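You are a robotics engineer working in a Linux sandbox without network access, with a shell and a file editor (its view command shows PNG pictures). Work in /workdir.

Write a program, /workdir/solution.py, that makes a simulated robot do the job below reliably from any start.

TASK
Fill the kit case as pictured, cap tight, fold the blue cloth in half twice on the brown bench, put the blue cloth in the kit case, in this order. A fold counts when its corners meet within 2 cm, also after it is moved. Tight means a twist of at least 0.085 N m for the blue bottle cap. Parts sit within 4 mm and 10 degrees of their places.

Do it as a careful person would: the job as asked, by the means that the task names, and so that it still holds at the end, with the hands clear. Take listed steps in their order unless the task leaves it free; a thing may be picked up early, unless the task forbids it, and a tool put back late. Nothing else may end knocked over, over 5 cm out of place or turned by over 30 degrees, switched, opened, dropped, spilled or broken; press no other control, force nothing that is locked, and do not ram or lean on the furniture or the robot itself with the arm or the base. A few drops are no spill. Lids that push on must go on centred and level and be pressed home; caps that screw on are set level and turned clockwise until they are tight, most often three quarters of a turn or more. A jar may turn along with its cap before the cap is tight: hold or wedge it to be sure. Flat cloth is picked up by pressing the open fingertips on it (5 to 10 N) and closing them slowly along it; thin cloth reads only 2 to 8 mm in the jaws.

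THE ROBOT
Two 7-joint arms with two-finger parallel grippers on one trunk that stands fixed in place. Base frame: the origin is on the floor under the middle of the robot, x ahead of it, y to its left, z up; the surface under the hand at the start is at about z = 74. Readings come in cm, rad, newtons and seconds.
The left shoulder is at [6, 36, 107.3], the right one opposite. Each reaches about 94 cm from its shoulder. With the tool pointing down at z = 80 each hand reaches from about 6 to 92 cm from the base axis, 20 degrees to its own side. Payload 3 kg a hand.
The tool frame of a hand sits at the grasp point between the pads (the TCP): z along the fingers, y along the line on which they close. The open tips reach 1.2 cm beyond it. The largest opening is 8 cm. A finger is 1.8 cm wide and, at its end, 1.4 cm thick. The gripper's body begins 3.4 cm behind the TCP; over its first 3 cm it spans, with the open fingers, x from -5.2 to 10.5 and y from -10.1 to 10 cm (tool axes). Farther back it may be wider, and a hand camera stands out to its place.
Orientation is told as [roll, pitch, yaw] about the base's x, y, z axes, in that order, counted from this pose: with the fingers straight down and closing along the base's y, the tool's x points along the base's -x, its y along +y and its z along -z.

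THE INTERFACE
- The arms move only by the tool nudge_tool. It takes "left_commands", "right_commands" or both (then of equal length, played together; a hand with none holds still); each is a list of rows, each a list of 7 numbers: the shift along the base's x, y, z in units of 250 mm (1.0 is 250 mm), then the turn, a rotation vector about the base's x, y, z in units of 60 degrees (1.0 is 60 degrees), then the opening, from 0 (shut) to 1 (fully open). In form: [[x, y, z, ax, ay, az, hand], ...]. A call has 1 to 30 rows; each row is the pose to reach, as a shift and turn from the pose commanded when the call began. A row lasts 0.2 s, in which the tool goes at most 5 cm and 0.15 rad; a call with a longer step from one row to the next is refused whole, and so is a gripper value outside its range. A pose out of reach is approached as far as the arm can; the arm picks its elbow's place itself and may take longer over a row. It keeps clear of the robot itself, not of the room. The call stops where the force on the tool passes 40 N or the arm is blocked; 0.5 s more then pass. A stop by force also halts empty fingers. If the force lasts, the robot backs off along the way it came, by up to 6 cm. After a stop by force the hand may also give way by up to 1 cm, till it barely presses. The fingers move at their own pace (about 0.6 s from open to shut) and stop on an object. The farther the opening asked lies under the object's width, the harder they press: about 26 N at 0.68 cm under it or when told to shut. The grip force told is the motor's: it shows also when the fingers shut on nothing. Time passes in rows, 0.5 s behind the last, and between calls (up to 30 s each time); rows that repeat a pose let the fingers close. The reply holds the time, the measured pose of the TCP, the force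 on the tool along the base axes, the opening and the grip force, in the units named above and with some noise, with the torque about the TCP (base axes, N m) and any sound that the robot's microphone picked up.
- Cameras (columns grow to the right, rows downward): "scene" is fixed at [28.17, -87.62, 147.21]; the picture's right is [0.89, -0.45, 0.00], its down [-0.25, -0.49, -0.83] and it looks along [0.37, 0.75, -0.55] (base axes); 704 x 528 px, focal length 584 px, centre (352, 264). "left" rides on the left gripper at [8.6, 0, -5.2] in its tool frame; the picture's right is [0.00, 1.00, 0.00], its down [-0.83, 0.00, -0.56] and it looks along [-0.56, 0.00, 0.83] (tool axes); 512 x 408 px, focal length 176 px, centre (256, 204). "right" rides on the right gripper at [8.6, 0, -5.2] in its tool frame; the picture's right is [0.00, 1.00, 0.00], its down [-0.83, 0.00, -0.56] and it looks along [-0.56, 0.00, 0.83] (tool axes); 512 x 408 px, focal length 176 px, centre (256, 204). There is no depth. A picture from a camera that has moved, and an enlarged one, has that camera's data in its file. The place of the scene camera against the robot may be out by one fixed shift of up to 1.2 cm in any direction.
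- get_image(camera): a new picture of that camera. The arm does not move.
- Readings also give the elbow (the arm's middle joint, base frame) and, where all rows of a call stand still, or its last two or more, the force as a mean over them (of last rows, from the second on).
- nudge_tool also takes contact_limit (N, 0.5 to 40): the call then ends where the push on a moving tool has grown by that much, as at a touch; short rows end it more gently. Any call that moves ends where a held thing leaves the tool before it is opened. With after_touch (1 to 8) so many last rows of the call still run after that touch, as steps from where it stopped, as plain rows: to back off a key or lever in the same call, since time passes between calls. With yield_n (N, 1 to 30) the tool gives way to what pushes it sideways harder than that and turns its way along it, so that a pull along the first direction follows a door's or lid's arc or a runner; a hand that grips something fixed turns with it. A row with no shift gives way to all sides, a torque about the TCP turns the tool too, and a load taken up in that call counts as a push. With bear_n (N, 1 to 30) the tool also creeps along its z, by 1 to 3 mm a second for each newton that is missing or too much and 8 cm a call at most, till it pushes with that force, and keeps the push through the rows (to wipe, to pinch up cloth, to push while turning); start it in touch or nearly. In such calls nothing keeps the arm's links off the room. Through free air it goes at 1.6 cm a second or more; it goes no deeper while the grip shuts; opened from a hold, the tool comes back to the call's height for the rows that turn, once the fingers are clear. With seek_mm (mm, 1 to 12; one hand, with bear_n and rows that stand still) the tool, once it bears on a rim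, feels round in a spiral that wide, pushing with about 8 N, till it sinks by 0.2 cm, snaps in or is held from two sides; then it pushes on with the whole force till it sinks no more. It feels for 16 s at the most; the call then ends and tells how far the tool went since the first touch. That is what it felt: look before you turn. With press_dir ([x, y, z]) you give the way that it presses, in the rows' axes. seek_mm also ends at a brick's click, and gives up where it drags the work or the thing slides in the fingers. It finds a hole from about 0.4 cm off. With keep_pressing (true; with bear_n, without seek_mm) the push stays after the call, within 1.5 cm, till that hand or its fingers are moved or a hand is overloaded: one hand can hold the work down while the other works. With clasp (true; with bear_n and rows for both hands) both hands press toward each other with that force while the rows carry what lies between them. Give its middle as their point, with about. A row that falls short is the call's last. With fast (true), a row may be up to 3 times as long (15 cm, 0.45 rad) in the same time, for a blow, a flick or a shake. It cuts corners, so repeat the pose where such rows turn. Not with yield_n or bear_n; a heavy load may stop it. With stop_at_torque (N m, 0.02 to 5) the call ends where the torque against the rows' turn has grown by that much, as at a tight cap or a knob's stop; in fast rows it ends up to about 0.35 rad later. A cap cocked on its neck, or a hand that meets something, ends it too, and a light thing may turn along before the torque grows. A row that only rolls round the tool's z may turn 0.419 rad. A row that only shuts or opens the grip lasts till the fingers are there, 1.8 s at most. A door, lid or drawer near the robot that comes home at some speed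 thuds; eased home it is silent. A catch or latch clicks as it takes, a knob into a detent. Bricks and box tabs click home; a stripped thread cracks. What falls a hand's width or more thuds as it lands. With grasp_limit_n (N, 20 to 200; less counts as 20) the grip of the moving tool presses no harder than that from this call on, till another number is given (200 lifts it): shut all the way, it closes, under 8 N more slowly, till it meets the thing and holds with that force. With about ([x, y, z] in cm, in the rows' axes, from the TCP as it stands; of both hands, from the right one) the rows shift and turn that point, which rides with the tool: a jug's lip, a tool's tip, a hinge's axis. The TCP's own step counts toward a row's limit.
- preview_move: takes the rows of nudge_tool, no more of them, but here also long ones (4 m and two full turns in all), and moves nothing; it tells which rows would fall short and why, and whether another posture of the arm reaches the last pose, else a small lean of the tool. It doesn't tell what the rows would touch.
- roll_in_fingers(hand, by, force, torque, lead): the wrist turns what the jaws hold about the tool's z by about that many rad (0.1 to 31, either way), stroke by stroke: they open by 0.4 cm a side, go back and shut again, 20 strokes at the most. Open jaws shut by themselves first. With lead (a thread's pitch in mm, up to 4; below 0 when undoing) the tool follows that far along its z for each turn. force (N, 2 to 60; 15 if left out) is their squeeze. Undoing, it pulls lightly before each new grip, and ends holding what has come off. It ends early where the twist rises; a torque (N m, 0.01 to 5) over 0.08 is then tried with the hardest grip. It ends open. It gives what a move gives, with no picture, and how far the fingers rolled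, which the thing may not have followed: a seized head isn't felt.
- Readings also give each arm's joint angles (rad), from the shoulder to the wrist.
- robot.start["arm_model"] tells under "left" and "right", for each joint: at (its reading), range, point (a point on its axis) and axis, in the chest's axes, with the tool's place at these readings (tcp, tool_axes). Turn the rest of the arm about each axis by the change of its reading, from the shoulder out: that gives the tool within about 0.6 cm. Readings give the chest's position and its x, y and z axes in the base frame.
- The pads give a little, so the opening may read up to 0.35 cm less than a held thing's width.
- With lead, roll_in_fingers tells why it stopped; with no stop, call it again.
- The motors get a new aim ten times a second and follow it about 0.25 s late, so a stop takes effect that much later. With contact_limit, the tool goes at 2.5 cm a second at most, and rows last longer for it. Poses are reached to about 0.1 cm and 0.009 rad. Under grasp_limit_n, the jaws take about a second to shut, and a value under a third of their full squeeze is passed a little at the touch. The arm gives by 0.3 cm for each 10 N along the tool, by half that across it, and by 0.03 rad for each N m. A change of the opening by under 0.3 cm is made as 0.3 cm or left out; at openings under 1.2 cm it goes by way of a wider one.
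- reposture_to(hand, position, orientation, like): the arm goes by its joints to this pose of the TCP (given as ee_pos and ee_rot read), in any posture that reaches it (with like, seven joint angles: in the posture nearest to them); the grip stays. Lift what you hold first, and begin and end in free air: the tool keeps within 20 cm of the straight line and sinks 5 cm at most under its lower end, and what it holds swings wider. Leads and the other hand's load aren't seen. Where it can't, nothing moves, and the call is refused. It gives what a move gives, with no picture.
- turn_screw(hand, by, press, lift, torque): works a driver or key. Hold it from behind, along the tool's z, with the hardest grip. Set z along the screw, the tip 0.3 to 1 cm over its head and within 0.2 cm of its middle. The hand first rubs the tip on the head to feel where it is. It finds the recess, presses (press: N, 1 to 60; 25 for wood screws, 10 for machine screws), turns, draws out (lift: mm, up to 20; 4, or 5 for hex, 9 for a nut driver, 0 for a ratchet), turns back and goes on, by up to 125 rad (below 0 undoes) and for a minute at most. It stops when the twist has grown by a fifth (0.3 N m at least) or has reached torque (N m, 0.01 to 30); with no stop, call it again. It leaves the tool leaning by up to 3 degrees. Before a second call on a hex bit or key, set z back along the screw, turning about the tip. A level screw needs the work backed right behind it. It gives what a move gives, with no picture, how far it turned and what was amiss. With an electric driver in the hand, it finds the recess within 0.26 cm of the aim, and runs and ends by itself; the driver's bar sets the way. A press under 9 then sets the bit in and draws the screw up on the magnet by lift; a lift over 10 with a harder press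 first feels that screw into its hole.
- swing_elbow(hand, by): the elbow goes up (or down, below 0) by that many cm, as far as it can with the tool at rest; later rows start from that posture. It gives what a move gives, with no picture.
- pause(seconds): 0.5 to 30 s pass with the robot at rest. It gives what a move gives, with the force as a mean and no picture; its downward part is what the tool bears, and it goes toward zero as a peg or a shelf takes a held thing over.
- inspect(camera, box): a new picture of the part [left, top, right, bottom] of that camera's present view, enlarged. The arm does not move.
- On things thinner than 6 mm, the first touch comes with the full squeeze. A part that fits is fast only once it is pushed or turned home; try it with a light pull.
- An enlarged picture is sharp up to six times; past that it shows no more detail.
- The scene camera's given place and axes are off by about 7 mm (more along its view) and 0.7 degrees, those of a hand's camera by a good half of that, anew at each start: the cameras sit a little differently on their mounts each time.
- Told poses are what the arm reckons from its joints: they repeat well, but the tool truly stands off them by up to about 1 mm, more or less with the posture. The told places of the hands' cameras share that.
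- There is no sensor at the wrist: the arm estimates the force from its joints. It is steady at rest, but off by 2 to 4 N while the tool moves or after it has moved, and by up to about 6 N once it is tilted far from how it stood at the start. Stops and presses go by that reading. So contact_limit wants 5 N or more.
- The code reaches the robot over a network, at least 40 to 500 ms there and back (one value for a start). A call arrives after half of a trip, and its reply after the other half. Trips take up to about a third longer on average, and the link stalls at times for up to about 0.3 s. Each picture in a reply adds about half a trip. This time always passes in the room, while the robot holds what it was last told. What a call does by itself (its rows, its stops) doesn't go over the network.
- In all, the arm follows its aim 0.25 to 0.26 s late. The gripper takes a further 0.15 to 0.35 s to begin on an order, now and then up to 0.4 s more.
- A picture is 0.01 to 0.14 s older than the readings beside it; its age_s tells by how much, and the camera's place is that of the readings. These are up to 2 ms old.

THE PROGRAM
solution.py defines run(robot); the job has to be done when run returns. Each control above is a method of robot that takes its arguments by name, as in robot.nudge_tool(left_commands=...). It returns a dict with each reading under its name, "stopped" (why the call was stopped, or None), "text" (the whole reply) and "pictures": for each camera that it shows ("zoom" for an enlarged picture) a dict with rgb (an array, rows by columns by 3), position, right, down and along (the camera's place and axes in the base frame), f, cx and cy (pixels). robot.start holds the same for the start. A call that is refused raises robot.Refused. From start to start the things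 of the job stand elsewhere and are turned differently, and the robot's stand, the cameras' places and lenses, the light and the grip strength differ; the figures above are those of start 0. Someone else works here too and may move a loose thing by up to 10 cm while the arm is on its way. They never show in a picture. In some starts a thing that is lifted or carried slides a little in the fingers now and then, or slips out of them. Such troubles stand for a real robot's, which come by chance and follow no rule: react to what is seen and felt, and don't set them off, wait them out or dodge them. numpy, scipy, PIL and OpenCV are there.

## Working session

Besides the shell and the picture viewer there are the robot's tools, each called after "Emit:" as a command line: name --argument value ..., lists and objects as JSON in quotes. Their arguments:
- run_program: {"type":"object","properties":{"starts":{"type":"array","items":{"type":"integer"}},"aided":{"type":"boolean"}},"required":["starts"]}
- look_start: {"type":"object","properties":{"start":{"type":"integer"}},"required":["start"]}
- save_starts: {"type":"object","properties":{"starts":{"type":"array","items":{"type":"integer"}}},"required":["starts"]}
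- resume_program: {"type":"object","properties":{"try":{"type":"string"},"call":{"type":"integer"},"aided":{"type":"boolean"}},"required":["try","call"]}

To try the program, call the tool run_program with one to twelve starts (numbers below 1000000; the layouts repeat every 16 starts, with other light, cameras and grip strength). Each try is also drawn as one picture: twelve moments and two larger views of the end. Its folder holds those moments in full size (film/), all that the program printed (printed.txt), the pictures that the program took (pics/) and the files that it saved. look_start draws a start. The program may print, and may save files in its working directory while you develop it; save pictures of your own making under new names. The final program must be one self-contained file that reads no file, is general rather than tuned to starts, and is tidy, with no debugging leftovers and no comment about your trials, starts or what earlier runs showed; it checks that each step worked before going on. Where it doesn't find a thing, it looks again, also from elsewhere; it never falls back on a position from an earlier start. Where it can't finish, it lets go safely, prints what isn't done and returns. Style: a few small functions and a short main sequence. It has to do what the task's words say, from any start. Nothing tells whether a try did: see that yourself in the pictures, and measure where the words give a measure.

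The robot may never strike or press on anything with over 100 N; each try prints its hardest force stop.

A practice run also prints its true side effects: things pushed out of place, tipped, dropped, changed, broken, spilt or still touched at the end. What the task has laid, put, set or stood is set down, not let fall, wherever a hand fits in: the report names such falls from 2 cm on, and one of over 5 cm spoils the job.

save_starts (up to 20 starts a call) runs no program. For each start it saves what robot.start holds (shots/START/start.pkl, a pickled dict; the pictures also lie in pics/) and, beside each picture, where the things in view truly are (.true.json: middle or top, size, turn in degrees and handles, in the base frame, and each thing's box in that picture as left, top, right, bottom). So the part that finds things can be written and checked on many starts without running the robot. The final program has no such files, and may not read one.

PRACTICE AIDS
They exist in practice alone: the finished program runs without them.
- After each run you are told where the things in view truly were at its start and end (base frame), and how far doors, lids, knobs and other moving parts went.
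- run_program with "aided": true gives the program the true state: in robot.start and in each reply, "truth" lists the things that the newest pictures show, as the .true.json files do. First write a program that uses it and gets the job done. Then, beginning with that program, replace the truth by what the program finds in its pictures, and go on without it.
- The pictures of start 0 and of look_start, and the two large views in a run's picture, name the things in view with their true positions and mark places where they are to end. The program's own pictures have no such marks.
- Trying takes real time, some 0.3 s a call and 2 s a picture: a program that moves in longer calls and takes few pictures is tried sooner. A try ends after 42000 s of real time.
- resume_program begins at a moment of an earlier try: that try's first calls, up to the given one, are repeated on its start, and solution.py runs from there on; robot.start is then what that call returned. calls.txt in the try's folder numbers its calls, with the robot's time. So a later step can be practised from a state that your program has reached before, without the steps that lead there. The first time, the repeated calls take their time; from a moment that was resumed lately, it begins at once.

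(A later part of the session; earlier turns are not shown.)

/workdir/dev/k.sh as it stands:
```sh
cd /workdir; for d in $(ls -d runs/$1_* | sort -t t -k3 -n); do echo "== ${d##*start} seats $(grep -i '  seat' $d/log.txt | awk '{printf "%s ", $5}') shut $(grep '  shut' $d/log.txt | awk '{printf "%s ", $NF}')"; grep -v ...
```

Emit:
run_program --starts '[272,273,274,275,276,277,278,279,280,281,282,283]'

```text
start 272: the program ran to its end; ended at 754 s after 433 calls; force stops 0; side effects: none; picture: runs/100_start272/film.png
truly, at the start (base frame, cm): silver dip bottle middle [71.6, 45.4, 77.6], turned 162.0 degrees; red polish pot middle [42.6, 40.7, 76.1], turned 57.0 degrees; round brush middle [70.7, 36.9, 79.2], turned 89.0 degrees; blue bottle cap middle [42.3, 31.1, 74.8], turned 29.0 degrees; white pot lid middle [52.5, 33.1, 74.5], turned 79.0 degrees; blue cloth middle [51.8, 6.5, 74.0], its own corners [[35.5, 21.6, 74.1], [36.8, -8.7, 74.1], [67.1, -8.0, 74.1], [65.9, 22.3, 74.1]], 100% lying open; brown bench top [64.0, 8.0, 74.0], turned -90.0 degrees; kit case top [46.0, -22.0, 74.4], turned -90.0 degrees; kit case middle [49.0, -22.0, 75.5], turned -90.0 degrees; care kit leaflet middle [84.4, -3.9, 87.3], turned -85.0 degrees; brush block middle [70.7, 36.9, 75.2], turned -91.0 degrees
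truly, at the end (base frame, cm): silver dip bottle middle [59.6, -15.3, 78.0], turned 129.0 degrees; red polish pot middle [59.6, -22.4, 76.5], turned 43.0 degrees; round brush middle [59.6, -28.9, 79.1], turned 78.0 degrees; blue bottle cap middle [59.6, -15.3, 81.0], turned 129.0 degrees; white pot lid middle [59.6, -22.4, 78.5], turned 76.0 degrees; blue cloth middle [45.9, -21.2, 75.2], its own corners [[38.0, -15.6, 74.6], [38.3, -15.6, 75.1], [38.0, -16.7, 75.2], [37.5, -15.4, 74.5]], 23% lying open; brown bench top [64.0, 8.0, 74.0], turned -90.0 degrees; kit case top [46.1, -21.9, 74.4], turned -90.0 degrees; kit case middle [49.1, -21.9, 75.5], turned -90.0 degrees; care kit leaflet middle [84.4, -3.9, 87.3], turned -85.0 degrees; brush block middle [70.7, 36.9, 75.2], turned -91.0 degrees

start 273: the program ran to its end; ended at 831 s after 394 calls; force stops 0; side effects: none; picture: runs/100_start273/film.png
truly, at the start (base frame, cm): silver dip bottle middle [55.4, 30.1, 77.6], turned 78.0 degrees; red polish pot middle [65.5, 22.0, 76.1], turned 85.0 degrees; round brush middle [71.9, 18.4, 79.2], turned 70.0 degrees; blue bottle cap middle [52.2, 22.5, 74.8], turned 43.0 degrees; white pot lid middle [76.3, 31.2, 74.5], turned -166.0 degrees; blue cloth middle [60.6, -1.2, 74.0], its own corners [[44.3, 13.9, 74.1], [45.5, -16.3, 74.1], [75.9, -15.7, 74.1], [74.7, 14.5, 74.1]], 100% lying open; brown bench top [79.0, -2.0, 74.0], turned -90.0 degrees; kit case top [61.0, -32.0, 74.4], turned -90.0 degrees; brush block middle [71.9, 18.4, 75.2], turned -110.0 degrees; kit case middle [64.0, -32.0, 75.5], turned -90.0 degrees
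truly, at the end (base frame, cm): silver dip bottle middle [74.8, -25.5, 78.0], turned 53.0 degrees; red polish pot middle [74.6, -32.6, 76.5], turned 126.0 degrees; round brush middle [74.5, -39.1, 79.1], turned 94.0 degrees; blue bottle cap middle [74.8, -25.5, 81.0], turned -125.0 degrees; white pot lid middle [74.6, -32.6, 78.5], turned -151.0 degrees; blue cloth middle [61.3, -31.9, 75.4], its own corners [[54.1, -25.7, 74.7], [54.1, -25.7, 75.1], [53.4, -27.0, 75.1], [53.7, -25.7, 74.6]], 22% lying open; brown bench top [79.0, -2.0, 74.0], turned -90.0 degrees; kit case top [61.1, -32.0, 74.4], turned -91.0 degrees; kit case middle [64.1, -32.0, 75.5], turned -91.0 degrees

start 274: the program ran to its end; ended at 770 s after 494 calls; force stops 0; side effects: none; picture: runs/100_start274/film.png
truly, at the start (base frame, cm): silver dip bottle middle [42.5, 35.9, 77.6], turned 15.0 degrees; red polish pot middle [39.1, 20.5, 76.1], turned -105.0 degrees; round brush middle [58.3, 29.7, 79.2], turned 72.0 degrees; blue bottle cap middle [45.2, 17.8, 74.8], turned 147.0 degrees; white pot lid middle [51.2, 25.2, 74.5], turned -174.0 degrees; blue cloth middle [47.2, -3.1, 74.0], its own corners [[30.1, 11.1, 74.1], [33.0, -19.0, 74.1], [63.3, -16.7, 74.1], [60.4, 13.4, 74.1]], 100% lying open; brown bench top [59.0, -2.0, 74.0], turned -90.0 degrees; kit case top [41.0, -32.0, 74.4], turned -90.0 degrees; brush block middle [58.3, 29.7, 75.2], turned -108.0 degrees; care kit leaflet middle [77.1, 8.0, 87.3], turned -101.0 degrees; kit case middle [44.0, -32.0, 75.5], turned -90.0 degrees
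truly, at the end (base frame, cm): silver dip bottle middle [54.6, -25.4, 78.0], turned -23.0 degrees; red polish pot middle [54.4, -32.6, 76.5], turned -102.0 degrees; round brush middle [54.4, -39.0, 79.1], turned 68.0 degrees; blue bottle cap middle [54.6, -25.4, 81.0], turned -127.0 degrees; white pot lid middle [54.4, -32.6, 78.5], turned -170.0 degrees; blue cloth middle [40.9, -32.1, 75.2], its own corners [[33.1, -24.6, 74.5], [33.6, -27.5, 75.1], [33.0, -28.7, 75.2], [33.5, -24.5, 74.5]], 27% lying open; brown bench top [59.0, -2.0, 74.0], turned -90.0 degrees; kit case top [41.0, -32.0, 74.4], turned -90.0 degrees; kit case middle [44.0, -32.0, 75.5], turned -90.0 degrees; brush block middle [58.3, 29.7, 75.2], turned -108.0 degrees

start 275: the program ran to its end; ended at 795 s after 423 calls; force stops 0; side effects: none; picture: runs/100_start275/film.png
truly, at the start (base frame, cm): silver dip bottle middle [39.7, 26.0, 77.6], turned 147.0 degrees; red polish pot middle [69.7, 16.2, 76.2], turned 85.0 degrees; round brush middle [51.9, 34.2, 79.2], turned 119.0 degrees; blue bottle cap middle [64.9, 40.7, 74.8], turned 70.0 degrees; white pot lid middle [40.7, 39.1, 74.5], turned 68.0 degrees; blue cloth middle [57.2, 5.3, 74.0], its own corners [[40.7, 20.2, 74.1], [42.4, -10.1, 74.1], [72.7, -9.0, 74.1], [71.1, 21.2, 74.1]], 100% lying open; brown bench top [64.0, 3.0, 74.0], turned -90.0 degrees; kit case top [46.0, -27.0, 74.4], turned -90.0 degrees; brush block middle [51.9, 34.2, 75.2], turned -61.0 degrees; care kit leaflet middle [83.7, -9.0, 87.3], turned -94.0 degrees; kit case middle [49.0, -27.0, 75.5], turned -90.0 degrees
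truly, at the end (base frame, cm): silver dip bottle middle [59.7, -20.5, 78.0], turned 115.0 degrees; red polish pot middle [59.6, -27.5, 76.5], turned 93.0 degrees; round brush middle [59.6, -34.0, 79.1], turned 114.0 degrees; blue bottle cap middle [59.7, -20.5, 81.0], turned -178.0 degrees; white pot lid middle [59.6, -27.5, 78.5], turned 55.0 degrees; blue cloth middle [46.3, -26.1, 75.3], its own corners [[39.2, -20.2, 74.6], [39.2, -20.3, 74.8], [38.1, -21.4, 74.6], [38.2, -20.2, 74.5]], 23% lying open; brown bench top [64.0, 3.0, 74.0], turned -90.0 degrees; kit case top [46.1, -27.0, 74.4], turned -90.0 degrees; kit case middle [49.1, -27.0, 75.5], turned -90.0 degrees; brush block middle [51.9, 34.2, 75.2], turned -61.0 degrees; care kit leaflet middle [83.7, -9.0, 87.3], turned -94.0 degrees

start 276: the program ran to its end; ended at 698 s after 355 calls; force stops 0; side effects: none; picture: runs/100_start276/film.png
truly, at the start (base frame, cm): silver dip bottle middle [42.5, 38.1, 77.6], turned -62.0 degrees; red polish pot middle [51.6, 26.2, 76.1], turned -141.0 degrees; round brush middle [58.8, 34.0, 79.2], turned 97.0 degrees; blue bottle cap middle [57.8, 27.0, 74.8], turned -94.0 degrees; white pot lid middle [41.2, 30.8, 74.5], turned 141.0 degrees; blue cloth middle [49.1, 2.2, 74.0], its own corners [[33.4, 17.9, 74.1], [33.5, -12.3, 74.1], [63.8, -12.9, 74.1], [63.8, 17.4, 74.1]], 100% lying open; brown bench top [64.0, 3.0, 74.0], turned -90.0 degrees; kit case top [46.0, -27.0, 74.4], turned -90.0 degrees; brush block middle [58.8, 34.0, 75.2], turned -83.0 degrees; kit case middle [49.0, -27.0, 75.5], turned -90.0 degrees; care kit leaflet middle [85.4, 14.3, 87.3], turned -95.0 degrees
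truly, at the end (base frame, cm): silver dip bottle middle [59.7, -20.4, 78.0], turned -115.0 degrees; red polish pot middle [59.6, -27.6, 76.5], turned -151.0 degrees; round brush middle [59.6, -34.0, 79.1], turned 87.0 degrees; blue bottle cap middle [59.7, -20.4, 81.0], turned 103.0 degrees; white pot lid middle [59.6, -27.6, 78.5], turned 149.0 degrees; blue cloth middle [46.1, -26.5, 75.4], its own corners [[39.0, -20.6, 75.0], [38.2, -20.9, 75.2], [38.1, -21.8, 75.1], [38.6, -20.6, 74.5]], 23% lying open; brown bench top [64.0, 3.0, 74.0], turned -90.0 degrees; kit case top [46.2, -27.0, 74.4], turned -90.0 degrees; kit case middle [49.2, -27.0, 75.5], turned -90.0 degrees; brush block middle [58.8, 34.0, 75.2], turned -83.0 degrees

start 277: the program ran to its end; ended at 650 s after 332 calls; force stops 0; side effects: none; picture: runs/100_start277/film.png
truly, at the start (base frame, cm): silver dip bottle middle [51.9, 21.5, 77.6], turned 180.0 degrees; red polish pot middle [71.7, 29.1, 76.1], turned -112.0 degrees; round brush middle [54.9, 28.1, 79.2], turned 83.0 degrees; blue bottle cap middle [68.2, 19.9, 74.8], turned -161.0 degrees; white pot lid middle [49.5, 36.3, 74.5], turned -71.0 degrees; blue cloth middle [60.0, -1.9, 74.0], its own corners [[43.7, 13.2, 74.1], [45.0, -17.1, 74.1], [75.3, -16.4, 74.1], [74.1, 13.9, 74.1]], 100% lying open; brown bench top [69.0, -2.0, 74.0], turned -90.0 degrees; kit case top [51.0, -32.0, 74.4], turned -90.0 degrees; brush block middle [54.9, 28.1, 75.2], turned -97.0 degrees; kit case middle [54.0, -32.0, 75.5], turned -90.0 degrees; care kit leaflet middle [88.3, 3.4, 87.3], turned -96.0 degrees
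truly, at the end (base frame, cm): silver dip bottle middle [64.7, -25.5, 78.0], turned 151.0 degrees; red polish pot middle [64.6, -32.7, 76.5], turned -119.0 degrees; round brush middle [64.5, -39.2, 79.1], turned 87.0 degrees; blue bottle cap middle [64.7, -25.5, 81.0], turned -49.0 degrees; white pot lid middle [64.6, -32.7, 78.5], turned -48.0 degrees; blue cloth middle [51.0, -31.7, 75.3], its own corners [[43.6, -25.5, 74.6], [43.3, -25.9, 75.0], [43.0, -26.9, 75.2], [43.6, -25.5, 74.5]], 23% lying open; brown bench top [69.0, -2.0, 74.0], turned -90.0 degrees; kit case top [51.1, -32.1, 74.4], turned -90.0 degrees; kit case middle [54.1, -32.1, 75.5], turned -90.0 degrees; brush block middle [54.9, 28.1, 75.2], turned -97.0 degrees

start 278: the program ran to its end; ended at 515 s after 317 calls; force stops 0; side effects: none; picture: runs/100_start278/film.png
truly, at the start (base frame, cm): silver dip bottle middle [42.4, 17.3, 77.6], turned 95.0 degrees; red polish pot middle [47.6, 25.9, 76.1], turned 19.0 degrees; round brush middle [65.8, 28.7, 79.2], turned 113.0 degrees; blue bottle cap middle [33.7, 19.5, 74.8], turned 112.0 degrees; white pot lid middle [74.8, 17.6, 74.5], turned -156.0 degrees; blue cloth middle [42.4, -1.1, 74.0], its own corners [[26.3, 14.2, 74.1], [27.1, -16.1, 74.1], [57.5, -15.8, 74.1], [56.7, 14.4, 74.1]], 100% lying open; brown bench top [59.0, -2.0, 74.0], turned -90.0 degrees; kit case top [41.0, -32.0, 74.4], turned -90.0 degrees; care kit leaflet middle [77.3, -9.7, 87.3], turned -85.0 degrees; brush block middle [65.8, 28.7, 75.2], turned -67.0 degrees; kit case middle [44.0, -32.0, 75.5], turned -90.0 degrees
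truly, at the end (base frame, cm): silver dip bottle middle [54.7, -25.7, 78.0], turned 64.0 degrees; red polish pot middle [54.5, -32.8, 76.5], turned 34.0 degrees; round brush middle [54.5, -39.2, 79.1], turned 104.0 degrees; blue bottle cap middle [54.7, -25.7, 81.0], turned -106.0 degrees; white pot lid middle [54.5, -32.8, 78.5], turned -97.0 degrees; blue cloth middle [42.4, -1.1, 74.0], its own corners [[26.3, 14.2, 74.1], [27.1, -16.1, 74.1], [57.5, -15.8, 74.1], [56.7, 14.4, 74.1]], 100% lying open; brown bench top [59.0, -2.0, 74.0], turned -90.0 degrees; kit case top [41.1, -32.2, 74.4], turned -90.0 degrees; kit case middle [44.1, -32.2, 75.5], turned -90.0 degrees; care kit leaflet middle [78.3, -11.2, 87.3], turned -87.0 degrees; brush block middle [65.8, 28.7, 75.2], turned -67.0 degrees

start 279: the program ran to its end; ended at 726 s after 337 calls; force stops 0; side effects: none; picture: runs/100_start279/film.png
truly, at the start (base frame, cm): silver dip bottle middle [37.9, 48.3, 77.6], turned 138.0 degrees; red polish pot middle [33.7, 35.4, 76.1], turned 39.0 degrees; round brush middle [58.9, 23.6, 79.2], turned 81.0 degrees; blue bottle cap middle [48.4, 21.5, 74.8], turned -63.0 degrees; white pot lid middle [31.5, 24.8, 74.5], turned -101.0 degrees; blue cloth middle [36.0, 3.5, 74.0], its own corners [[19.7, 18.6, 74.1], [20.9, -11.6, 74.1], [51.3, -11.0, 74.1], [50.1, 19.2, 74.1]], 100% lying open; brown bench top [54.0, 3.0, 74.0], turned -90.0 degrees; kit case top [36.0, -27.0, 74.4], turned -90.0 degrees; brush block middle [58.9, 23.6, 75.2], turned -99.0 degrees; care kit leaflet middle [76.8, -5.4, 87.3], turned -91.0 degrees; kit case middle [39.0, -27.0, 75.5], turned -90.0 degrees
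truly, at the end (base frame, cm): silver dip bottle middle [49.7, -20.5, 78.0], turned 73.0 degrees; red polish pot middle [49.6, -27.7, 76.5], turned 39.0 degrees; round brush middle [49.6, -34.2, 79.1], turned 76.0 degrees; blue bottle cap middle [49.7, -20.5, 81.0], turned 106.0 degrees; white pot lid middle [49.6, -27.7, 78.5], turned -99.0 degrees; blue cloth middle [36.0, -26.7, 75.3], its own corners [[29.1, -20.4, 74.9], [30.0, -20.0, 74.8], [29.3, -21.2, 75.0], [27.6, -20.5, 74.5]], 24% lying open; brown bench top [54.0, 3.0, 74.0], turned -90.0 degrees; kit case top [36.1, -27.1, 74.4], turned -90.0 degrees; kit case middle [39.1, -27.1, 75.5], turned -90.0 degrees; care kit leaflet middle [76.8, -5.4, 87.3], turned -91.0 degrees

start 280: the program ran to its end; ended at 643 s after 310 calls; force stops 0; side effects: none; picture: runs/100_start280/film.png
truly, at the start (base frame, cm): silver dip bottle middle [47.5, 26.4, 77.6], turned -97.0 degrees; red polish pot middle [53.3, 19.0, 76.1], turned 121.0 degrees; round brush middle [74.3, 18.1, 79.2], turned 71.0 degrees; blue bottle cap middle [42.1, 16.7, 74.8], turned 82.0 degrees; white pot lid middle [69.8, 35.3, 74.5], turned 95.0 degrees; blue cloth middle [56.9, -2.9, 74.0], its own corners [[41.0, 12.6, 74.1], [41.5, -17.7, 74.1], [71.9, -17.8, 74.1], [71.4, 12.5, 74.1]], 100% lying open; brown bench top [69.0, -2.0, 74.0], turned -90.0 degrees; kit case top [51.0, -32.0, 74.4], turned -90.0 degrees; kit case middle [54.0, -32.0, 75.5], turned -90.0 degrees; care kit leaflet middle [87.7, -13.6, 87.3], turned -102.0 degrees; brush block middle [74.3, 18.1, 75.2], turned -109.0 degrees
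truly, at the end (base frame, cm): silver dip bottle middle [64.7, -25.4, 78.0], turned -133.0 degrees; red polish pot middle [64.6, -32.4, 76.5], turned 141.0 degrees; round brush middle [64.6, -39.0, 79.1], turned 76.0 degrees; blue bottle cap middle [64.7, -25.4, 81.0], turned -101.0 degrees; white pot lid middle [64.6, -32.4, 78.5], turned 90.0 degrees; blue cloth middle [50.8, -31.5, 75.2], its own corners [[42.8, -25.3, 74.6], [43.5, -25.2, 75.6], [43.7, -26.6, 75.4], [43.6, -25.1, 74.6]], 23% lying open; brown bench top [69.0, -2.0, 74.0], turned -90.0 degrees; kit case top [51.1, -32.0, 74.4], turned -90.0 degrees; kit case middle [54.1, -32.0, 75.5], turned -90.0 degrees; care kit leaflet middle [87.7, -13.6, 87.3], turned -102.0 degrees

start 281: the program ran to its end; ended at 684 s after 350 calls; force stops 0; side effects: none; picture: runs/100_start281/film.png
truly, at the start (base frame, cm): silver dip bottle middle [47.3, 23.5, 77.6], turned 160.0 degrees; red polish pot middle [38.3, 24.5, 76.1], turned -163.0 degrees; round brush middle [71.7, 18.7, 79.2], turned 104.0 degrees; blue bottle cap middle [56.7, 24.3, 74.8], turned -17.0 degrees; white pot lid middle [64.1, 21.4, 74.5], turned -71.0 degrees; blue cloth middle [57.1, -3.5, 74.0], its own corners [[39.9, 10.6, 74.1], [43.0, -19.5, 74.1], [73.3, -17.0, 74.1], [70.2, 13.1, 74.1]], 100% lying open; brown bench top [69.0, -2.0, 74.0], turned -90.0 degrees; kit case top [51.0, -32.0, 74.4], turned -90.0 degrees; kit case middle [54.0, -32.0, 75.5], turned -90.0 degrees; brush block middle [71.7, 18.7, 75.2], turned -76.0 degrees; care kit leaflet middle [88.0, 1.0, 87.3], turned -89.0 degrees
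truly, at the end (base frame, cm): silver dip bottle middle [64.7, -25.5, 78.0], turned 160.0 degrees; red polish pot middle [64.7, -32.7, 76.5], turned -155.0 degrees; round brush middle [64.6, -39.1, 79.1], turned 110.0 degrees; blue bottle cap middle [64.7, -25.5, 81.0], turned 107.0 degrees; white pot lid middle [64.7, -32.7, 78.5], turned -66.0 degrees; blue cloth middle [50.7, -32.8, 75.5], its own corners [[43.5, -26.8, 74.7], [46.4, -25.1, 75.0], [44.9, -25.8, 74.8], [43.6, -26.9, 74.5]], 22% lying open; brown bench top [69.0, -2.0, 74.0], turned -90.0 degrees; kit case top [51.2, -32.0, 74.4], turned -90.0 degrees; kit case middle [54.2, -32.1, 75.5], turned -90.0 degrees

start 282: the program ran to its end; ended at 746 s after 386 calls; force stops 0; side effects: none; picture: runs/100_start282/film.png
truly, at the start (base frame, cm): silver dip bottle middle [39.0, 36.8, 77.6], turned -144.0 degrees; red polish pot middle [48.9, 32.5, 76.1], turned -74.0 degrees; round brush middle [51.5, 39.3, 79.2], turned 96.0 degrees; blue bottle cap middle [42.9, 53.5, 74.8], turned 52.0 degrees; white pot lid middle [35.7, 28.7, 74.5], turned -115.0 degrees; blue cloth middle [53.0, 6.7, 74.0], its own corners [[36.9, 22.0, 74.1], [37.7, -8.2, 74.1], [68.1, -8.0, 74.1], [67.3, 22.2, 74.1]], 100% lying open; brown bench top [64.0, 8.0, 74.0], turned -90.0 degrees; kit case top [46.0, -22.0, 74.4], turned -90.0 degrees; brush block middle [51.5, 39.3, 75.2], turned -84.0 degrees; kit case middle [49.0, -22.0, 75.5], turned -90.0 degrees; care kit leaflet middle [82.1, 19.6, 87.3], turned -103.0 degrees
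truly, at the end (base frame, cm): silver dip bottle middle [59.9, -15.6, 78.0], turned 167.0 degrees; red polish pot middle [59.7, -22.6, 76.5], turned -102.0 degrees; round brush middle [59.7, -29.2, 79.1], turned 84.0 degrees; blue bottle cap middle [59.9, -15.6, 81.0], turned -173.0 degrees; white pot lid middle [59.7, -22.6, 78.5], turned -110.0 degrees; blue cloth middle [45.7, -20.7, 75.1], its own corners [[37.6, -13.5, 74.5], [38.4, -14.8, 75.5], [39.0, -16.0, 75.3], [37.9, -13.9, 74.5]], 25% lying open; brown bench top [64.0, 8.0, 74.0], turned -90.0 degrees; kit case top [46.3, -22.1, 74.4], turned -90.0 degrees; kit case middle [49.3, -22.1, 75.5], turned -90.0 degrees; brush block middle [51.5, 39.3, 75.2], turned -84.0 degrees

start 283: the program ran to its end; ended at 674 s after 353 calls; force stops 0; side effects: none; picture: runs/100_start283/film.png
truly, at the start (base frame, cm): silver dip bottle middle [41.9, 29.3, 77.6], turned -95.0 degrees; red polish pot middle [34.4, 24.6, 76.1], turned -80.0 degrees; round brush middle [64.6, 17.8, 79.2], turned 72.0 degrees; blue bottle cap middle [47.8, 33.0, 74.8], turned 84.0 degrees; white pot lid middle [54.4, 28.5, 74.5], turned -67.0 degrees; blue cloth middle [46.6, -3.7, 74.0], its own corners [[29.9, 10.9, 74.1], [32.0, -19.3, 74.1], [62.3, -17.7, 74.1], [60.2, 12.5, 74.1]], 100% lying open; brown bench top [59.0, -2.0, 74.0], turned -90.0 degrees; kit case top [41.0, -32.0, 74.4], turned -90.0 degrees; care kit leaflet middle [78.3, -10.9, 87.3], turned -97.0 degrees; kit case middle [44.0, -32.0, 75.5], turned -90.0 degrees; brush block middle [64.6, 17.8, 75.2], turned -108.0 degrees
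truly, at the end (base frame, cm): silver dip bottle middle [54.7, -25.4, 78.0], turned -136.0 degrees; red polish pot middle [54.6, -32.6, 76.5], turned -75.0 degrees; round brush middle [54.5, -39.1, 79.1], turned -9.0 degrees; blue bottle cap middle [54.7, -25.4, 81.0], turned -42.0 degrees; white pot lid middle [54.6, -32.6, 78.5], turned -82.0 degrees; blue cloth middle [40.9, -32.0, 75.2], its own corners [[33.3, -25.7, 74.6], [33.4, -25.7, 75.2], [33.3, -26.8, 75.3], [33.6, -25.7, 74.5]], 24% lying open; brown bench top [59.0, -2.0, 74.0], turned -90.0 degrees; kit case top [41.1, -32.0, 74.4], turned -90.0 degrees; kit case middle [44.1, -32.0, 75.5], turned -90.0 degrees; care kit leaflet middle [78.3, -10.9, 87.3], turned -97.0 degrees
```

```bash
cd /workdir; cp solution.py dev/fallback_100.py; sh dev/k.sh 100
```

```text
== 272 seats 1 12 1 1 5  shut 0.22 0.22 0.32 0.72 
  SEAT cap True 12 [83.01 83.03 82.13] [ 0.05 -0.02] 1.19
  #292 heard: snap
  SEAT brush True 5 [83.3  83.36 80.96] [ 0.05 -0.02] 1.00
f1err [16.3 31.2]
fold2 [16.5 15.7]
fold2 [16.4 15.7]
case  [16.1 15. ]
The job is done.
== 273 seats 1 1 1 1 2  shut 0.23 0.23 0.43 0.45 
STOP #66 stopped in row 5 (right hand): the held thing left the tool; the commanded pose is now the measured one
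Trying again: the bottle is not in the fingers.
  NOT PACKED bottle
STOP #176 stopped in row 13 (right hand): the held thing left the tool; the commanded pose is now the measured one
Trying again: the pot is not in the fingers.
  NOT PACKED pot
  #256 heard: snap
  HOLD #279 brush [ 0.05 -0.    0.88] -0.3333333333333335
f1err [16.  30.9]
fold2 [16.  16.1]
fold2 [16.  16.2]
case  [15.7 14.5]
The job is done.
== 274 seats 1 3 1 29 1  shut 0.24 0.24 1.09 1.16 0.37 
  HOLD #245 lid [ 0.2  0.  -0. ] -5.0
  SEAT lid True 29 [80.27 80.38 79.76] [0.05 0.09] 0.91
  #374 heard: snap
f1err [15.9 31.5]
fold2 [15.9 16.7]
fold2 [16.  16.7]
case  [15.6 15.9]
The job is done.
== 275 seats 1 8 1 1 1  shut 0.22 0.22 0.28 0.43 
Trying again: the cap is not in the fingers.
  NOT PACKED cap
  HOLD #97 cap [ 0.14 -0.    0.  ] -4.0
  SEAT cap True 8 [83.02 83.03 82.1 ] [0.02 0.  ] 1.18
  #292 heard: snap
f1err [16.3 31.1]
fold2 [16.7 16. ]
fold2 [16.7 15.9]
case  [15.8 15. ]
The job is done.
== 276 seats 1 1 1 1 1  shut 0.23 0.0 0.21 0.35 0.44 
  #208 heard: snap
f1err [16. 31.]
fold2 [16.1 16.2]
fold2 [16.2 16.2]
case  [15.7 14.7]
The job is done.
== 277 seats 1 1 1 1 1  shut 0.22 0.23 0.34 0.43 
Trying again: the hand cannot get at the pot.
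  NOT PACKED pot
  #201 heard: snap
f1err [16.  30.9]
fold2 [15.7 16.6]
fold2 [15.8 16.5]
case  [15.6 14.9]
The job is done.
== 278 seats 1 8 3 1 1  shut 
  SEAT cap True 8 [83.02 83.03 82.14] [0.02 0.  ] 1.16
  #231 heard: snap
  NOT PACKED brush
Stopped, as the brush is not in sight. Not done: filling the case, the first fold, the second fold, putting the cloth in the case.
== 279 seats 1 5 1 1 1  shut 0.23 0.18 0.76 0.41 
  SEAT cap True 5 [82.96 82.95 82.09] [-0.03 -0.13] 1.18
  #196 heard: snap
f1err [16.1 31.1]
fold2 [16.4 15.8]
fold2 [16.5 15.8]
case  [16.6 14.6]
The job is done.
== 280 seats 1 3 1 1 1  shut 0.2 0.2 0.3 0.46 
  #189 heard: snap
f1err [15.3 31.2]
fold2 [15.6 15.9]
fold2 [15.5 15.9]
case  [15.3 14.7]
The job is done.
== 281 seats 1 7 1 1 1  shut 0.21 0.21 0.33 0.36 
  SEAT cap True 7 [83.01 83.01 82.11] [ 0.06 -0.03] 1.17
  #228 heard: snap
f1err [16.  31.2]
fold2 [16.4 16.3]
fold2 [16.4 16.2]
case  [16.5 15.3]
The job is done.
== 282 seats 1 3 1 1 8  shut 0.23 0.0 0.23 1.05 0.27 0.35 
  #210 heard: snap
  SEAT brush True 8 [83.26 83.19 80.86] [-0.02  0.03] 0.99
f1err [15.5 31.2]
fold2 [15.6 15.6]
fold2 [15.6 15.6]
case  [15.4 15.6]
The job is done.
== 283 seats 1 1 1 2 1  shut 0.22 0.22 0.38 0.35 
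  #199 heard: snap
  HOLD #216 brush [-4.3  -0.25 -2.49] 47.0
locate #224 right brush [33.1  15.62] -18 LYING -19
locate #230 left brush [33.08 15.67] -18 LYING -19
f1err [15.7 31.1]
fold2 [15.4 15.9]
fold2 [15.5 15.9]
case  [15.7 14.9]
The job is done.
```

```bash
cd /workdir && cat dev/pp.py dev/grid.py dev/lastn.py; ls runs/100_start274/pics | tail -14; ls runs/100_start274/film
```

```text
import sys,glob,cv2,numpy as np
W=int(sys.argv[1]); cols=1600//W; ims=[]
for a in sys.argv[2:]:
    r,k=a.split(':')
    d=glob.glob(f'/workdir/runs/{r.replace("_","_start")}')[0]
    for i in k.split(','):
        if i[0]=='f': f=sorted(glob.glob(d+'/film/*.png')+glob.glob(d+'/film/*.jpg'))[int(i[1:])]
        else:
            calls=[l.split() for l in open(d+'/calls.txt')]; n=sum(1 for c in calls if int(c[0])<=int(i) and c[-1] in('inspect','get_image'))
            f=[f for f in sorted(glob.glob(d+'/pics/*.png'),key=lambda f:int(f.split('/')[-1].split('_')[0])) if '/000_' not in f][n-1]
        im=cv2.resize(cv2.imread(f),(W,W*4//5),interpolation=cv2.INTER_AREA); cv2.putText(im,r+':'+i,(3,14),0,.5,(0,255,255),1); ims.append(im)
cols=min(cols,len(ims))
while len(ims)%cols: ims.append(ims[0]*0)
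cv2.imwrite('/workdir/tmp/a.png',np.vstack([np.hstack(ims[i:i+cols]) for i in range(0,len(ims),cols)]))
import cv2,glob,numpy as np,sys
run,idx=sys.argv[1],[int(i) for i in sys.argv[2].split(',')]
cols=int(sys.argv[3]); W=1800//cols
S=sys.argv[4:] or sorted((d.split('start')[-1] for d in glob.glob(f'/workdir/runs/{run}_*')),key=int)
ims=[]
for s in S:
    fs=sorted(glob.glob(f'/workdir/runs/{run}_start{s}/pics/*.png'),key=lambda f:int(f.split('/')[-1].split('_')[0]))
    for i in idx:
        im=cv2.resize(cv2.imread(fs[i]),(W,W*4//5),interpolation=cv2.INTER_AREA); cv2.putText(im,str(s),(3,16),0,.6,(0,255,255),2); ims.append(im)
while len(ims)%cols: ims.append(ims[0]*0)
cv2.imwrite('/workdir/tmp/a.png',np.vstack([np.hstack(ims[i:i+cols]) for i in range(0,len(ims),cols)]))
import sys; sys.path.insert(0,'/workdir/dev')
import glob,cv2,numpy as np
n=int(sys.argv[1]); W=min(400,1800//n); rows=[]
for r in sys.argv[2:]:
    for d in sorted(glob.glob(f'/workdir/runs/{r}_*')):
        fs=sorted(glob.glob(d+'/pics/*.png'),key=lambda f:int(f.split('/')[-1].split('_')[0]))[-n:]
        rows.append(np.hstack([cv2.resize(cv2.imread(f),(W,W*4//5),interpolation=cv2.INTER_AREA) for f in fs]))
cv2.imwrite('/workdir/tmp/a.png',np.vstack(rows))
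504_zoom.json
504_zoom.png
506_zoom.json
506_zoom.png
525_zoom.json
525_zoom.png
529_zoom.json
529_zoom.png
531_zoom.json
531_zoom.png
533_zoom.json
533_zoom.png
545_zoom.json
545_zoom.png
00_0s.png
01_37s.png
02_63s.png
03_98s.png
04_132s.png
05_188s.png
06_240s.png
07_342s.png
08_421s.png
09_577s.png
10_676s.png
11_770s.png
```

```bash
cd /workdir && python3 dev/grid.py 100 -3,-1 4 274 279 281 282 283 277
```

```text
(no output)
```

View /workdir/tmp/a.png

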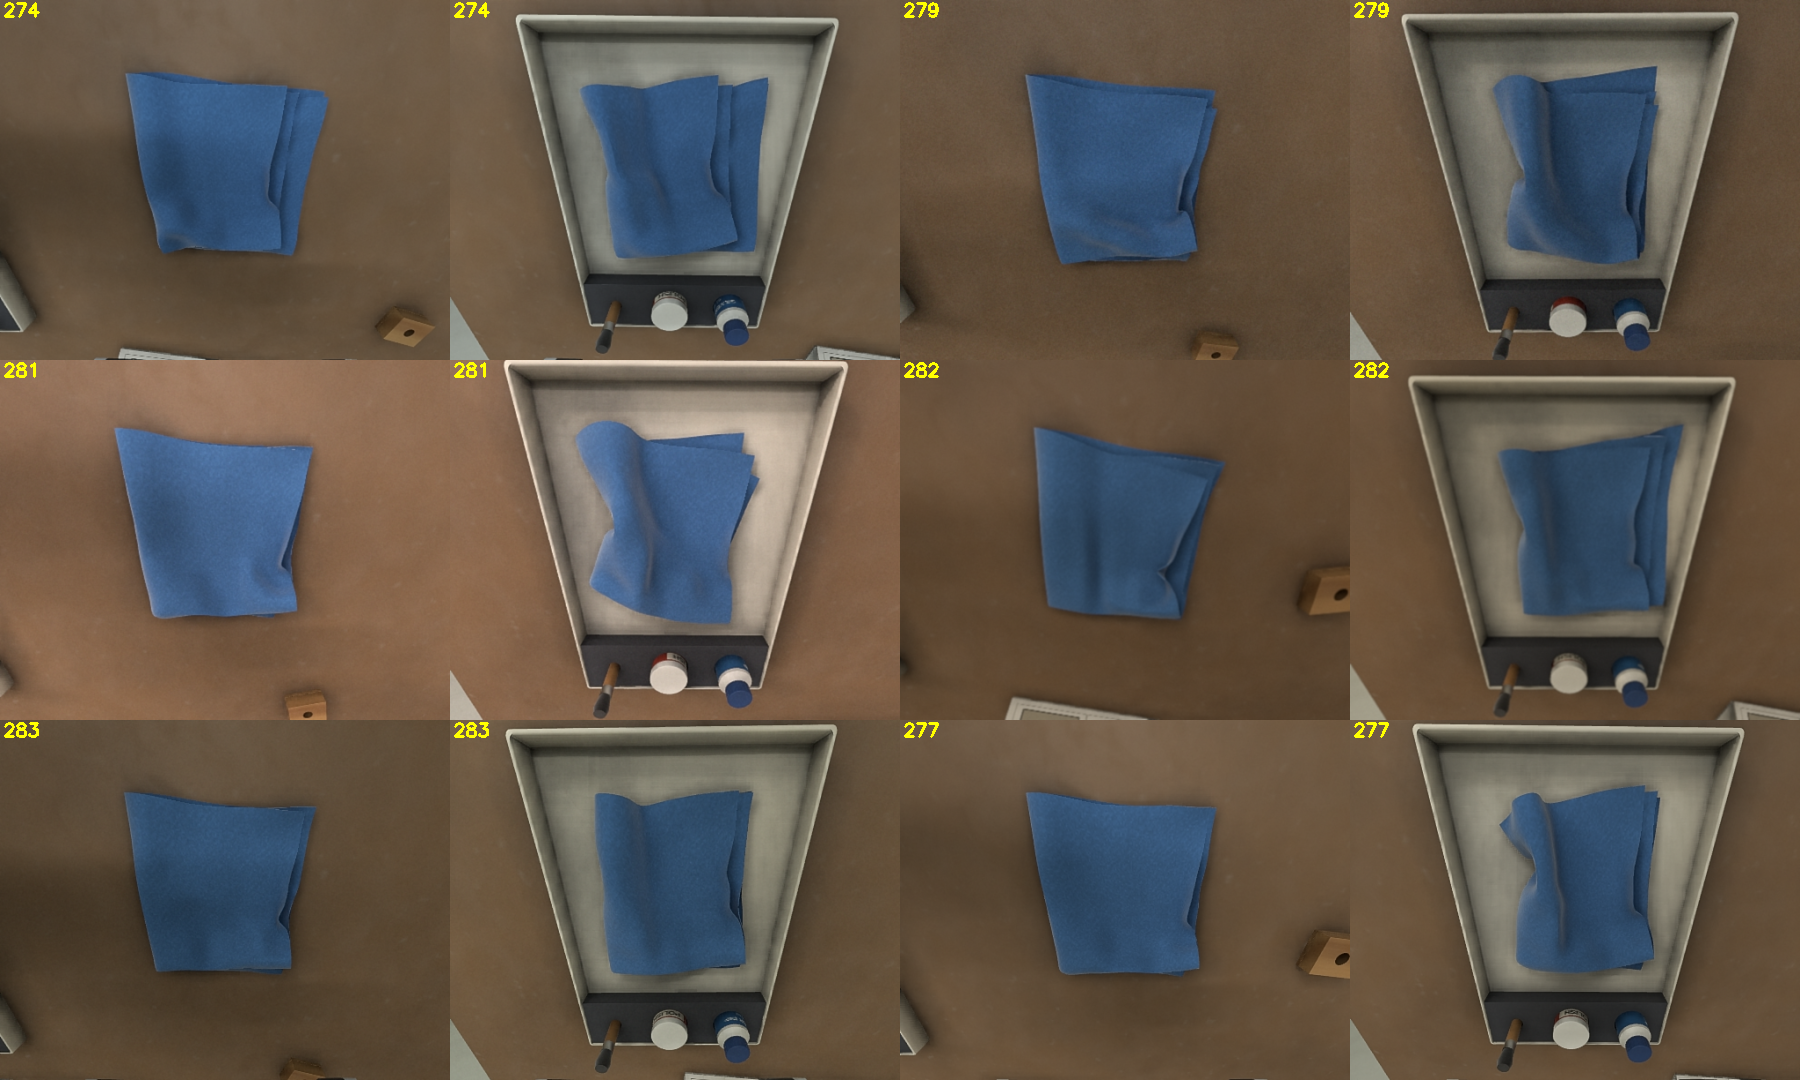

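```bash
cd /workdir/dev && wc -l e[0-9]*.py f?.py g?.py h*.py | tr '\n' ' '; echo; for f in e1 e2 e3 f1 g1 h1; do echo "--- $f"; head -c 1500 $f.py; done; python3 -c "import mujoco" 
```

```text
   69 e1.py     5 e10.py     5 e11.py    16 e12.py    21 e13.py    18 e14.py    18 e15.py    29 e2.py    85 e3.py    54 e4.py    21 e5.py     5 e6.py     9 e7.py     9 e8.py     9 e9.py    46 f1.py    40 f2.py    42 f3.py    26 f4.py    26 f5.py    79 f6.py    15 g1.py   118 g2.py     9 h0.py    14 h1.py    31 h10.py    27 h11.py    20 h12.py    22 h13.py    22 h2.py    20 h3.py    11 h4.py    25 h5.py    23 h6.py    31 h7.py    16 h8.py    18 h9.py  1054 total 
--- e1
def run(robot):
    g = Rig(robot); t0 = time.time()
    e, O = -0.4, 4.5
    C = lambda k='own_corners': np.array(g.truth['blue cloth'][k])[:, :2]
    nl, nr, fr, fl = C()
    u = (fl-nl)/np.linalg.norm(fl-nl); v = (nl-nr)/np.linalg.norm(nl-nr)
    y = np.degrees(np.arctan2(u[1], u[0]))
    R = {'left': facing(y-90), 'right': facing(y+90)}
    s = 2.5
    a = {'left': nl+(e+O/2)*u-s*v, 'right': nr+(e+O/2)*u+s*v}
    g.move({h: [(P(a[h], 95), R[h], O), (P(a[h], 76.), R[h], O)] for h in a})
    g.move({h: [(P(a[h], 75.27), R[h], O)] for h in a}, step=.15, hold=1)
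    Z = lambda h: g.call('inspect', camera=h, box=[128,150,384,354])
    T = lambda: print(g.truth['blue cloth']['own_corners'], g.truth['blue cloth']['top_z'], g.truth['blue cloth']['lies_open'])
    a1 = {h: a[h]+u*O/2+(-.1 if h=='left' else .1)*v for h in a}
    g.move({h: [(g.pos(h)+P(u*O/2, 0), None, 0)] for h in a}, rows=10, hold=3)
    L = 27.2
    def path(pts, **kw): g.move({h: [(P(a1[h]+u*x, 75.3+z), R[h], 0) for x, z in pts] for h in a}, **kw)
    path([(0,3),(4,15),(0,L+1),(-6,L+1)], step=2.5, hold=2); g.show('hang')
    if min(g.state[h+'_width'] for h in a) < .12: return
    path([(3,L-4),(17,L-18)], step=2)
    g.call('get_image', camera='right')
    c = C()
    H, ahead = 3., 5.
    b = {'left': c[3]+ahead*u-(s+.1)*v, 'right': c[2]+ahead*u+(s+.1)*v}
    R2 = {h: Rot.from_rotvec(P(v,0)*np.radians(30))*R[h] for h in a}
    g.move({h: [(P(b[h]+u*x, 75.3+z), R2[h], 0) for x, z in [(8,7.5),(3,5),(0,H)]] for--- e2
    g.move({'left': [(P((35,50),100), facing(0), 8)], 'right': [(P(c[3]+8*u-15*v, 95), facing(y), 6)]})
    g.call('get_image', camera='right'); T()
    O, F, d, O3 = [(5, 5, 7, 4.5), (7, 5, 7, 6), (5, 9, 7, 4.5), (7, 9, 7, 6), (5, 7, 5, 4.5), (7, 7, 5, 6)][VAR]
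    print('variant', O, F, d, O3)
    h = 'right'; R = facing(y)
    q = C().mean(0)+d*u
    g.move({h: [(P(q, 82), R, O), (P(q, 76.3), R, O)]})
    g.go(h, P(q, 75), step=.15, contact_limit=5)
    g.go(h, rows=2, bear_n=F)
    g.go(h, o=0, rows=14, hold=2, bear_n=F); g.show('shut', [h]); Z(h); T()
    L = 15.2-O/2
    g.move({h: [(P(q-v*x, 75.3+z), R, 0) for x, z in [(0,3),(0,L+2),(-16,L+2)]]}, step=2, hold=2); g.show('hang', [h])
    g.zoom('scene', g.pos(h)-8*UP, 15); T()
    g.move({h: [(P(q-v*x, 75.3+z), R, 0) for x, z in [(-14,L),(-6,L-4),(6,2),(8,1)]]}, step=1.5)
    g.call('get_image', camera=h); T()
    g.move({h: [(P(q-10*v, 76.3), None, 6), (P(q-10*v, 82), None, 6), (P(q+5*u, 88), None, 8)]}, rows=2)
    g.call('get_image', camera=h); T()
    k = C('corners'); k = k[np.argsort(k@v)[:2]]; print('crease', k.tolist())
    O = O3
    q = k.mean(0)+v*(O/2-1)
    g.move({h: [(P(q, 82), R, O), (P(q, 76.5), R, O)]})
    g.go(h, P(q, 75), step=.15, contact_limit=5)
    z = g.pos(h)[2]-.08; Z(h)
    g.move({h: [(P(q, z), R, O)]+[(P(q+v*O/2*k/10, z), R, O*(1-k/10)) for k in range(1, 11)]}, hold=3); g.show('shut', [h])
    Z(h); q = q+v*O/2
    goal = np.array(g.truth['kit case']['centre'][:2])-(3, 0)
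    g.move({h: [(--- e3
X, Y = np.array([1., 0]), np.array([0, 1.])
def run(robot):
    g = Rig(robot)
    C = lambda k='own_corners': np.array(g.truth['blue cloth'][k])[:, :2]
    Z = lambda h: g.call('inspect', camera=h, box=[96,60,416,315])
    def T(tag):
        t = g.truth['blue cloth']; c = np.array(t['own_corners'])
        print(tag, ' '.join('%.1f,%.1f,%.1f' % tuple(p-(0,0,74)) for p in c), 'top', t['top_z'], t['lies_open'], 'spread %.1f' % max(np.linalg.norm(p-q) for p in c for q in c))
    w, O2, th, strokes = VARS[VAR]
    print('variant', VARS[VAR])
    case = np.array(g.truth['kit case']['centre'][:2]); E = case[0]-19
    e, O = -0.4, 4.5
    nl, nr, fr, fl = C()
    v = (nl-nr)/np.linalg.norm(nl-nr); u = np.array([v[1], -v[0]])
    y = np.degrees(np.arctan2(u[1], u[0]))
    R = facing(y-90); s = 2.5
    a = {'left': nl+(e+O/2)*u-s*v, 'right': nr+(e+O/2)*u+s*v}
    g.move({h: [(P(a[h], 95), R, O), (P(a[h], 76.), R, O)] for h in a})
    g.move({h: [(P(a[h], 75.27), R, O)] for h in a}, step=.15, hold=1)
    a1 = {h: a[h]+u*O/2+(-.1 if h=='left' else .1)*v for h in a}
    g.move({h: [(g.pos(h)+P(u*O/2, 0), None, 0)] for h in a}, rows=10, hold=3)
    L = 27.2; half = np.linalg.norm(a1['left']-a1['right'])/2; m0 = (a1['left']+a1['right'])/2
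    def pair(pts, o=0, **kw):
        g.move({h: [(P(m+sg*half*np.array([-np.sin(np.radians(yy)), np.cos(np.radians(yy))]), 75.3+z), Rot.from_euler('yz', [t, yy], degrees=True)*facing(-90), o) for m, z, yy, t in pts] for h, sg in (('left', 1), ('right',--- f1
X, Y = np.array([1., 0]), np.array([0, 1.])
SG = {'left': 1, 'right': -1}
def dirn(a): return np.array([np.cos(np.radians(a)), np.sin(np.radians(a))])
def ang(v): return np.degrees(np.arctan2(v[1], v[0]))
def setup(robot):
    global g, case, E
    g = Rig(robot)
    if 'kit case' not in g.truth: g.call('get_image', camera='scene')
    case = np.array(g.truth['kit case']['centre'][:2]); E = case[0]-19
def C(k='own_corners'): return np.array(g.truth['blue cloth'][k])[:, :2]
def Z(h): g.call('inspect', camera=h, box=[96,60,416,315])
def T(tag):
    t = g.truth['blue cloth']; c = np.array(t['own_corners'])
    print(tag, ' '.join('%.1f,%.1f,%.1f' % tuple(p-(0,0,74)) for p in c), 'top', t['top_z'], t['lies_open'], 'spread %.1f' % max(np.linalg.norm(p-q) for p in c for q in c))
def W(tag):
    r = g.state
    print(tag, r['clock'], ' | '.join(f"z{r[h+'_ee_pos'][2]} F{r[h+'_contact_force']} w{r[h+'_width']}" for h in SG))

def press(a, R, O, depth=.12, top=76., z=75.27):
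    g.move({h: [(P(a[h], top+k), R[h], O) for k in (6, 4, 3, 2, 1, 0)] for h in a})
    g.move({h: [(P(a[h], z), R[h], O)] for h in a}, step=.15, hold=1)
    return {h: g.pos(h)[2]-depth for h in a}
def fold1(xf=7, yc=30, ahead=5.6, stagger=0):
    e, O, s = -0.4, 4.5, 2.5
    nl, nr, fr, fl = C()
    v = (nl-nr)/np.linalg.norm(nl-nr); u = np.array([v[1], -v[0]]); y = ang(u)
    R = {h: facing(y-90*SG[h]) for h in SG}
    a = {'left': nl+(e+O/2)*u-s*v, 'right': nr+(e+O/2)*u+s*v}
    g.move({h: [(P(a[h], 95), R[h], --- g1

def run(robot):
    rig = Rig(robot); rig.park("left"); rig.park("right")
    rig.travel("left", at((40, 36), 89), 0)
    p0, r0, _ = rig.aim["left"]; first = True
    for x, y in ((26, 22), (26, 36), (26, 50), (30, 22), (30, 36), (30, 50), (34, 22), (34, 36), (34, 50), (37, 36)):
        out = []
        for yaw in range(-150, 151, 30):
            rows = [np.r_[(p - p0) / 25, (facing(w) * r0.inv()).as_rotvec() * 3 / np.pi, .7].tolist() for p, w in ((p0, yaw / 2), (p0, yaw), (at((x, y), 87), yaw), (at((x, y), 75.4), yaw))]
            t = robot.preview_move(left_commands=rows)["text"]
            if first: builtins.print(t[:900]); first = False
            import re
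            m = re.findall(r'row (\d): ([^;]*); short by ([\d.]+)', t)
            out.append('%d:%s' % (yaw, ','.join('%s%s%s' % (a, 'B' if 'body' in b else 'J', c) for a, b, c in m) or 'ok'))
        builtins.print(x, y, ' '.join(out))
--- h1

def run(robot):
    rig = Rig(robot); h = 'left'; rig.aim[h] = (*rig.aim[h][:2], 0)
    pin, R = rig.pose(h); yaw = rig.yaw(h); v, u = way(yaw + 90), way(yaw); R = facing(yaw)
    radius = 10.1; hinge = at(pin, 74) + 10.6 * v
    def swing(c, *st):
        rig.move({h: [tips(c - radius * way(a)[0] * v, 0.45 + radius * way(a)[1], pitch(v, l) * R) for a, l in st]}, step=1.5); see(st[-1])
    def see(t): rig.look(h, rig.aim[h][0] - 2 * u - 2 * Z, 10); S2(t)
    swing(hinge, (15, -10), (30, -25), (50, -35), (70, -35), (90, -30))
    swing(hinge + .4 * v, (110, -20), (130, -10)); swing(hinge + .4 * v, (150, 0), (165, 5), (176, 10))
    end = rig.aim["left"][0]
    rig.go("left", end + 2 * v + 0.2 * Z, R, 4, rows=4, hold=2); see('open')
    rig.move({"left": [tips(end + 4 * v, 1.2, R, 4)]}, step=1.2); see('swept')
    rig.move({"left": [tips(end + out * v, height, R, 4) for out, height in ((4, 4), (0, 11))]}, step=1.2); rig.look(h); S2('end')
```

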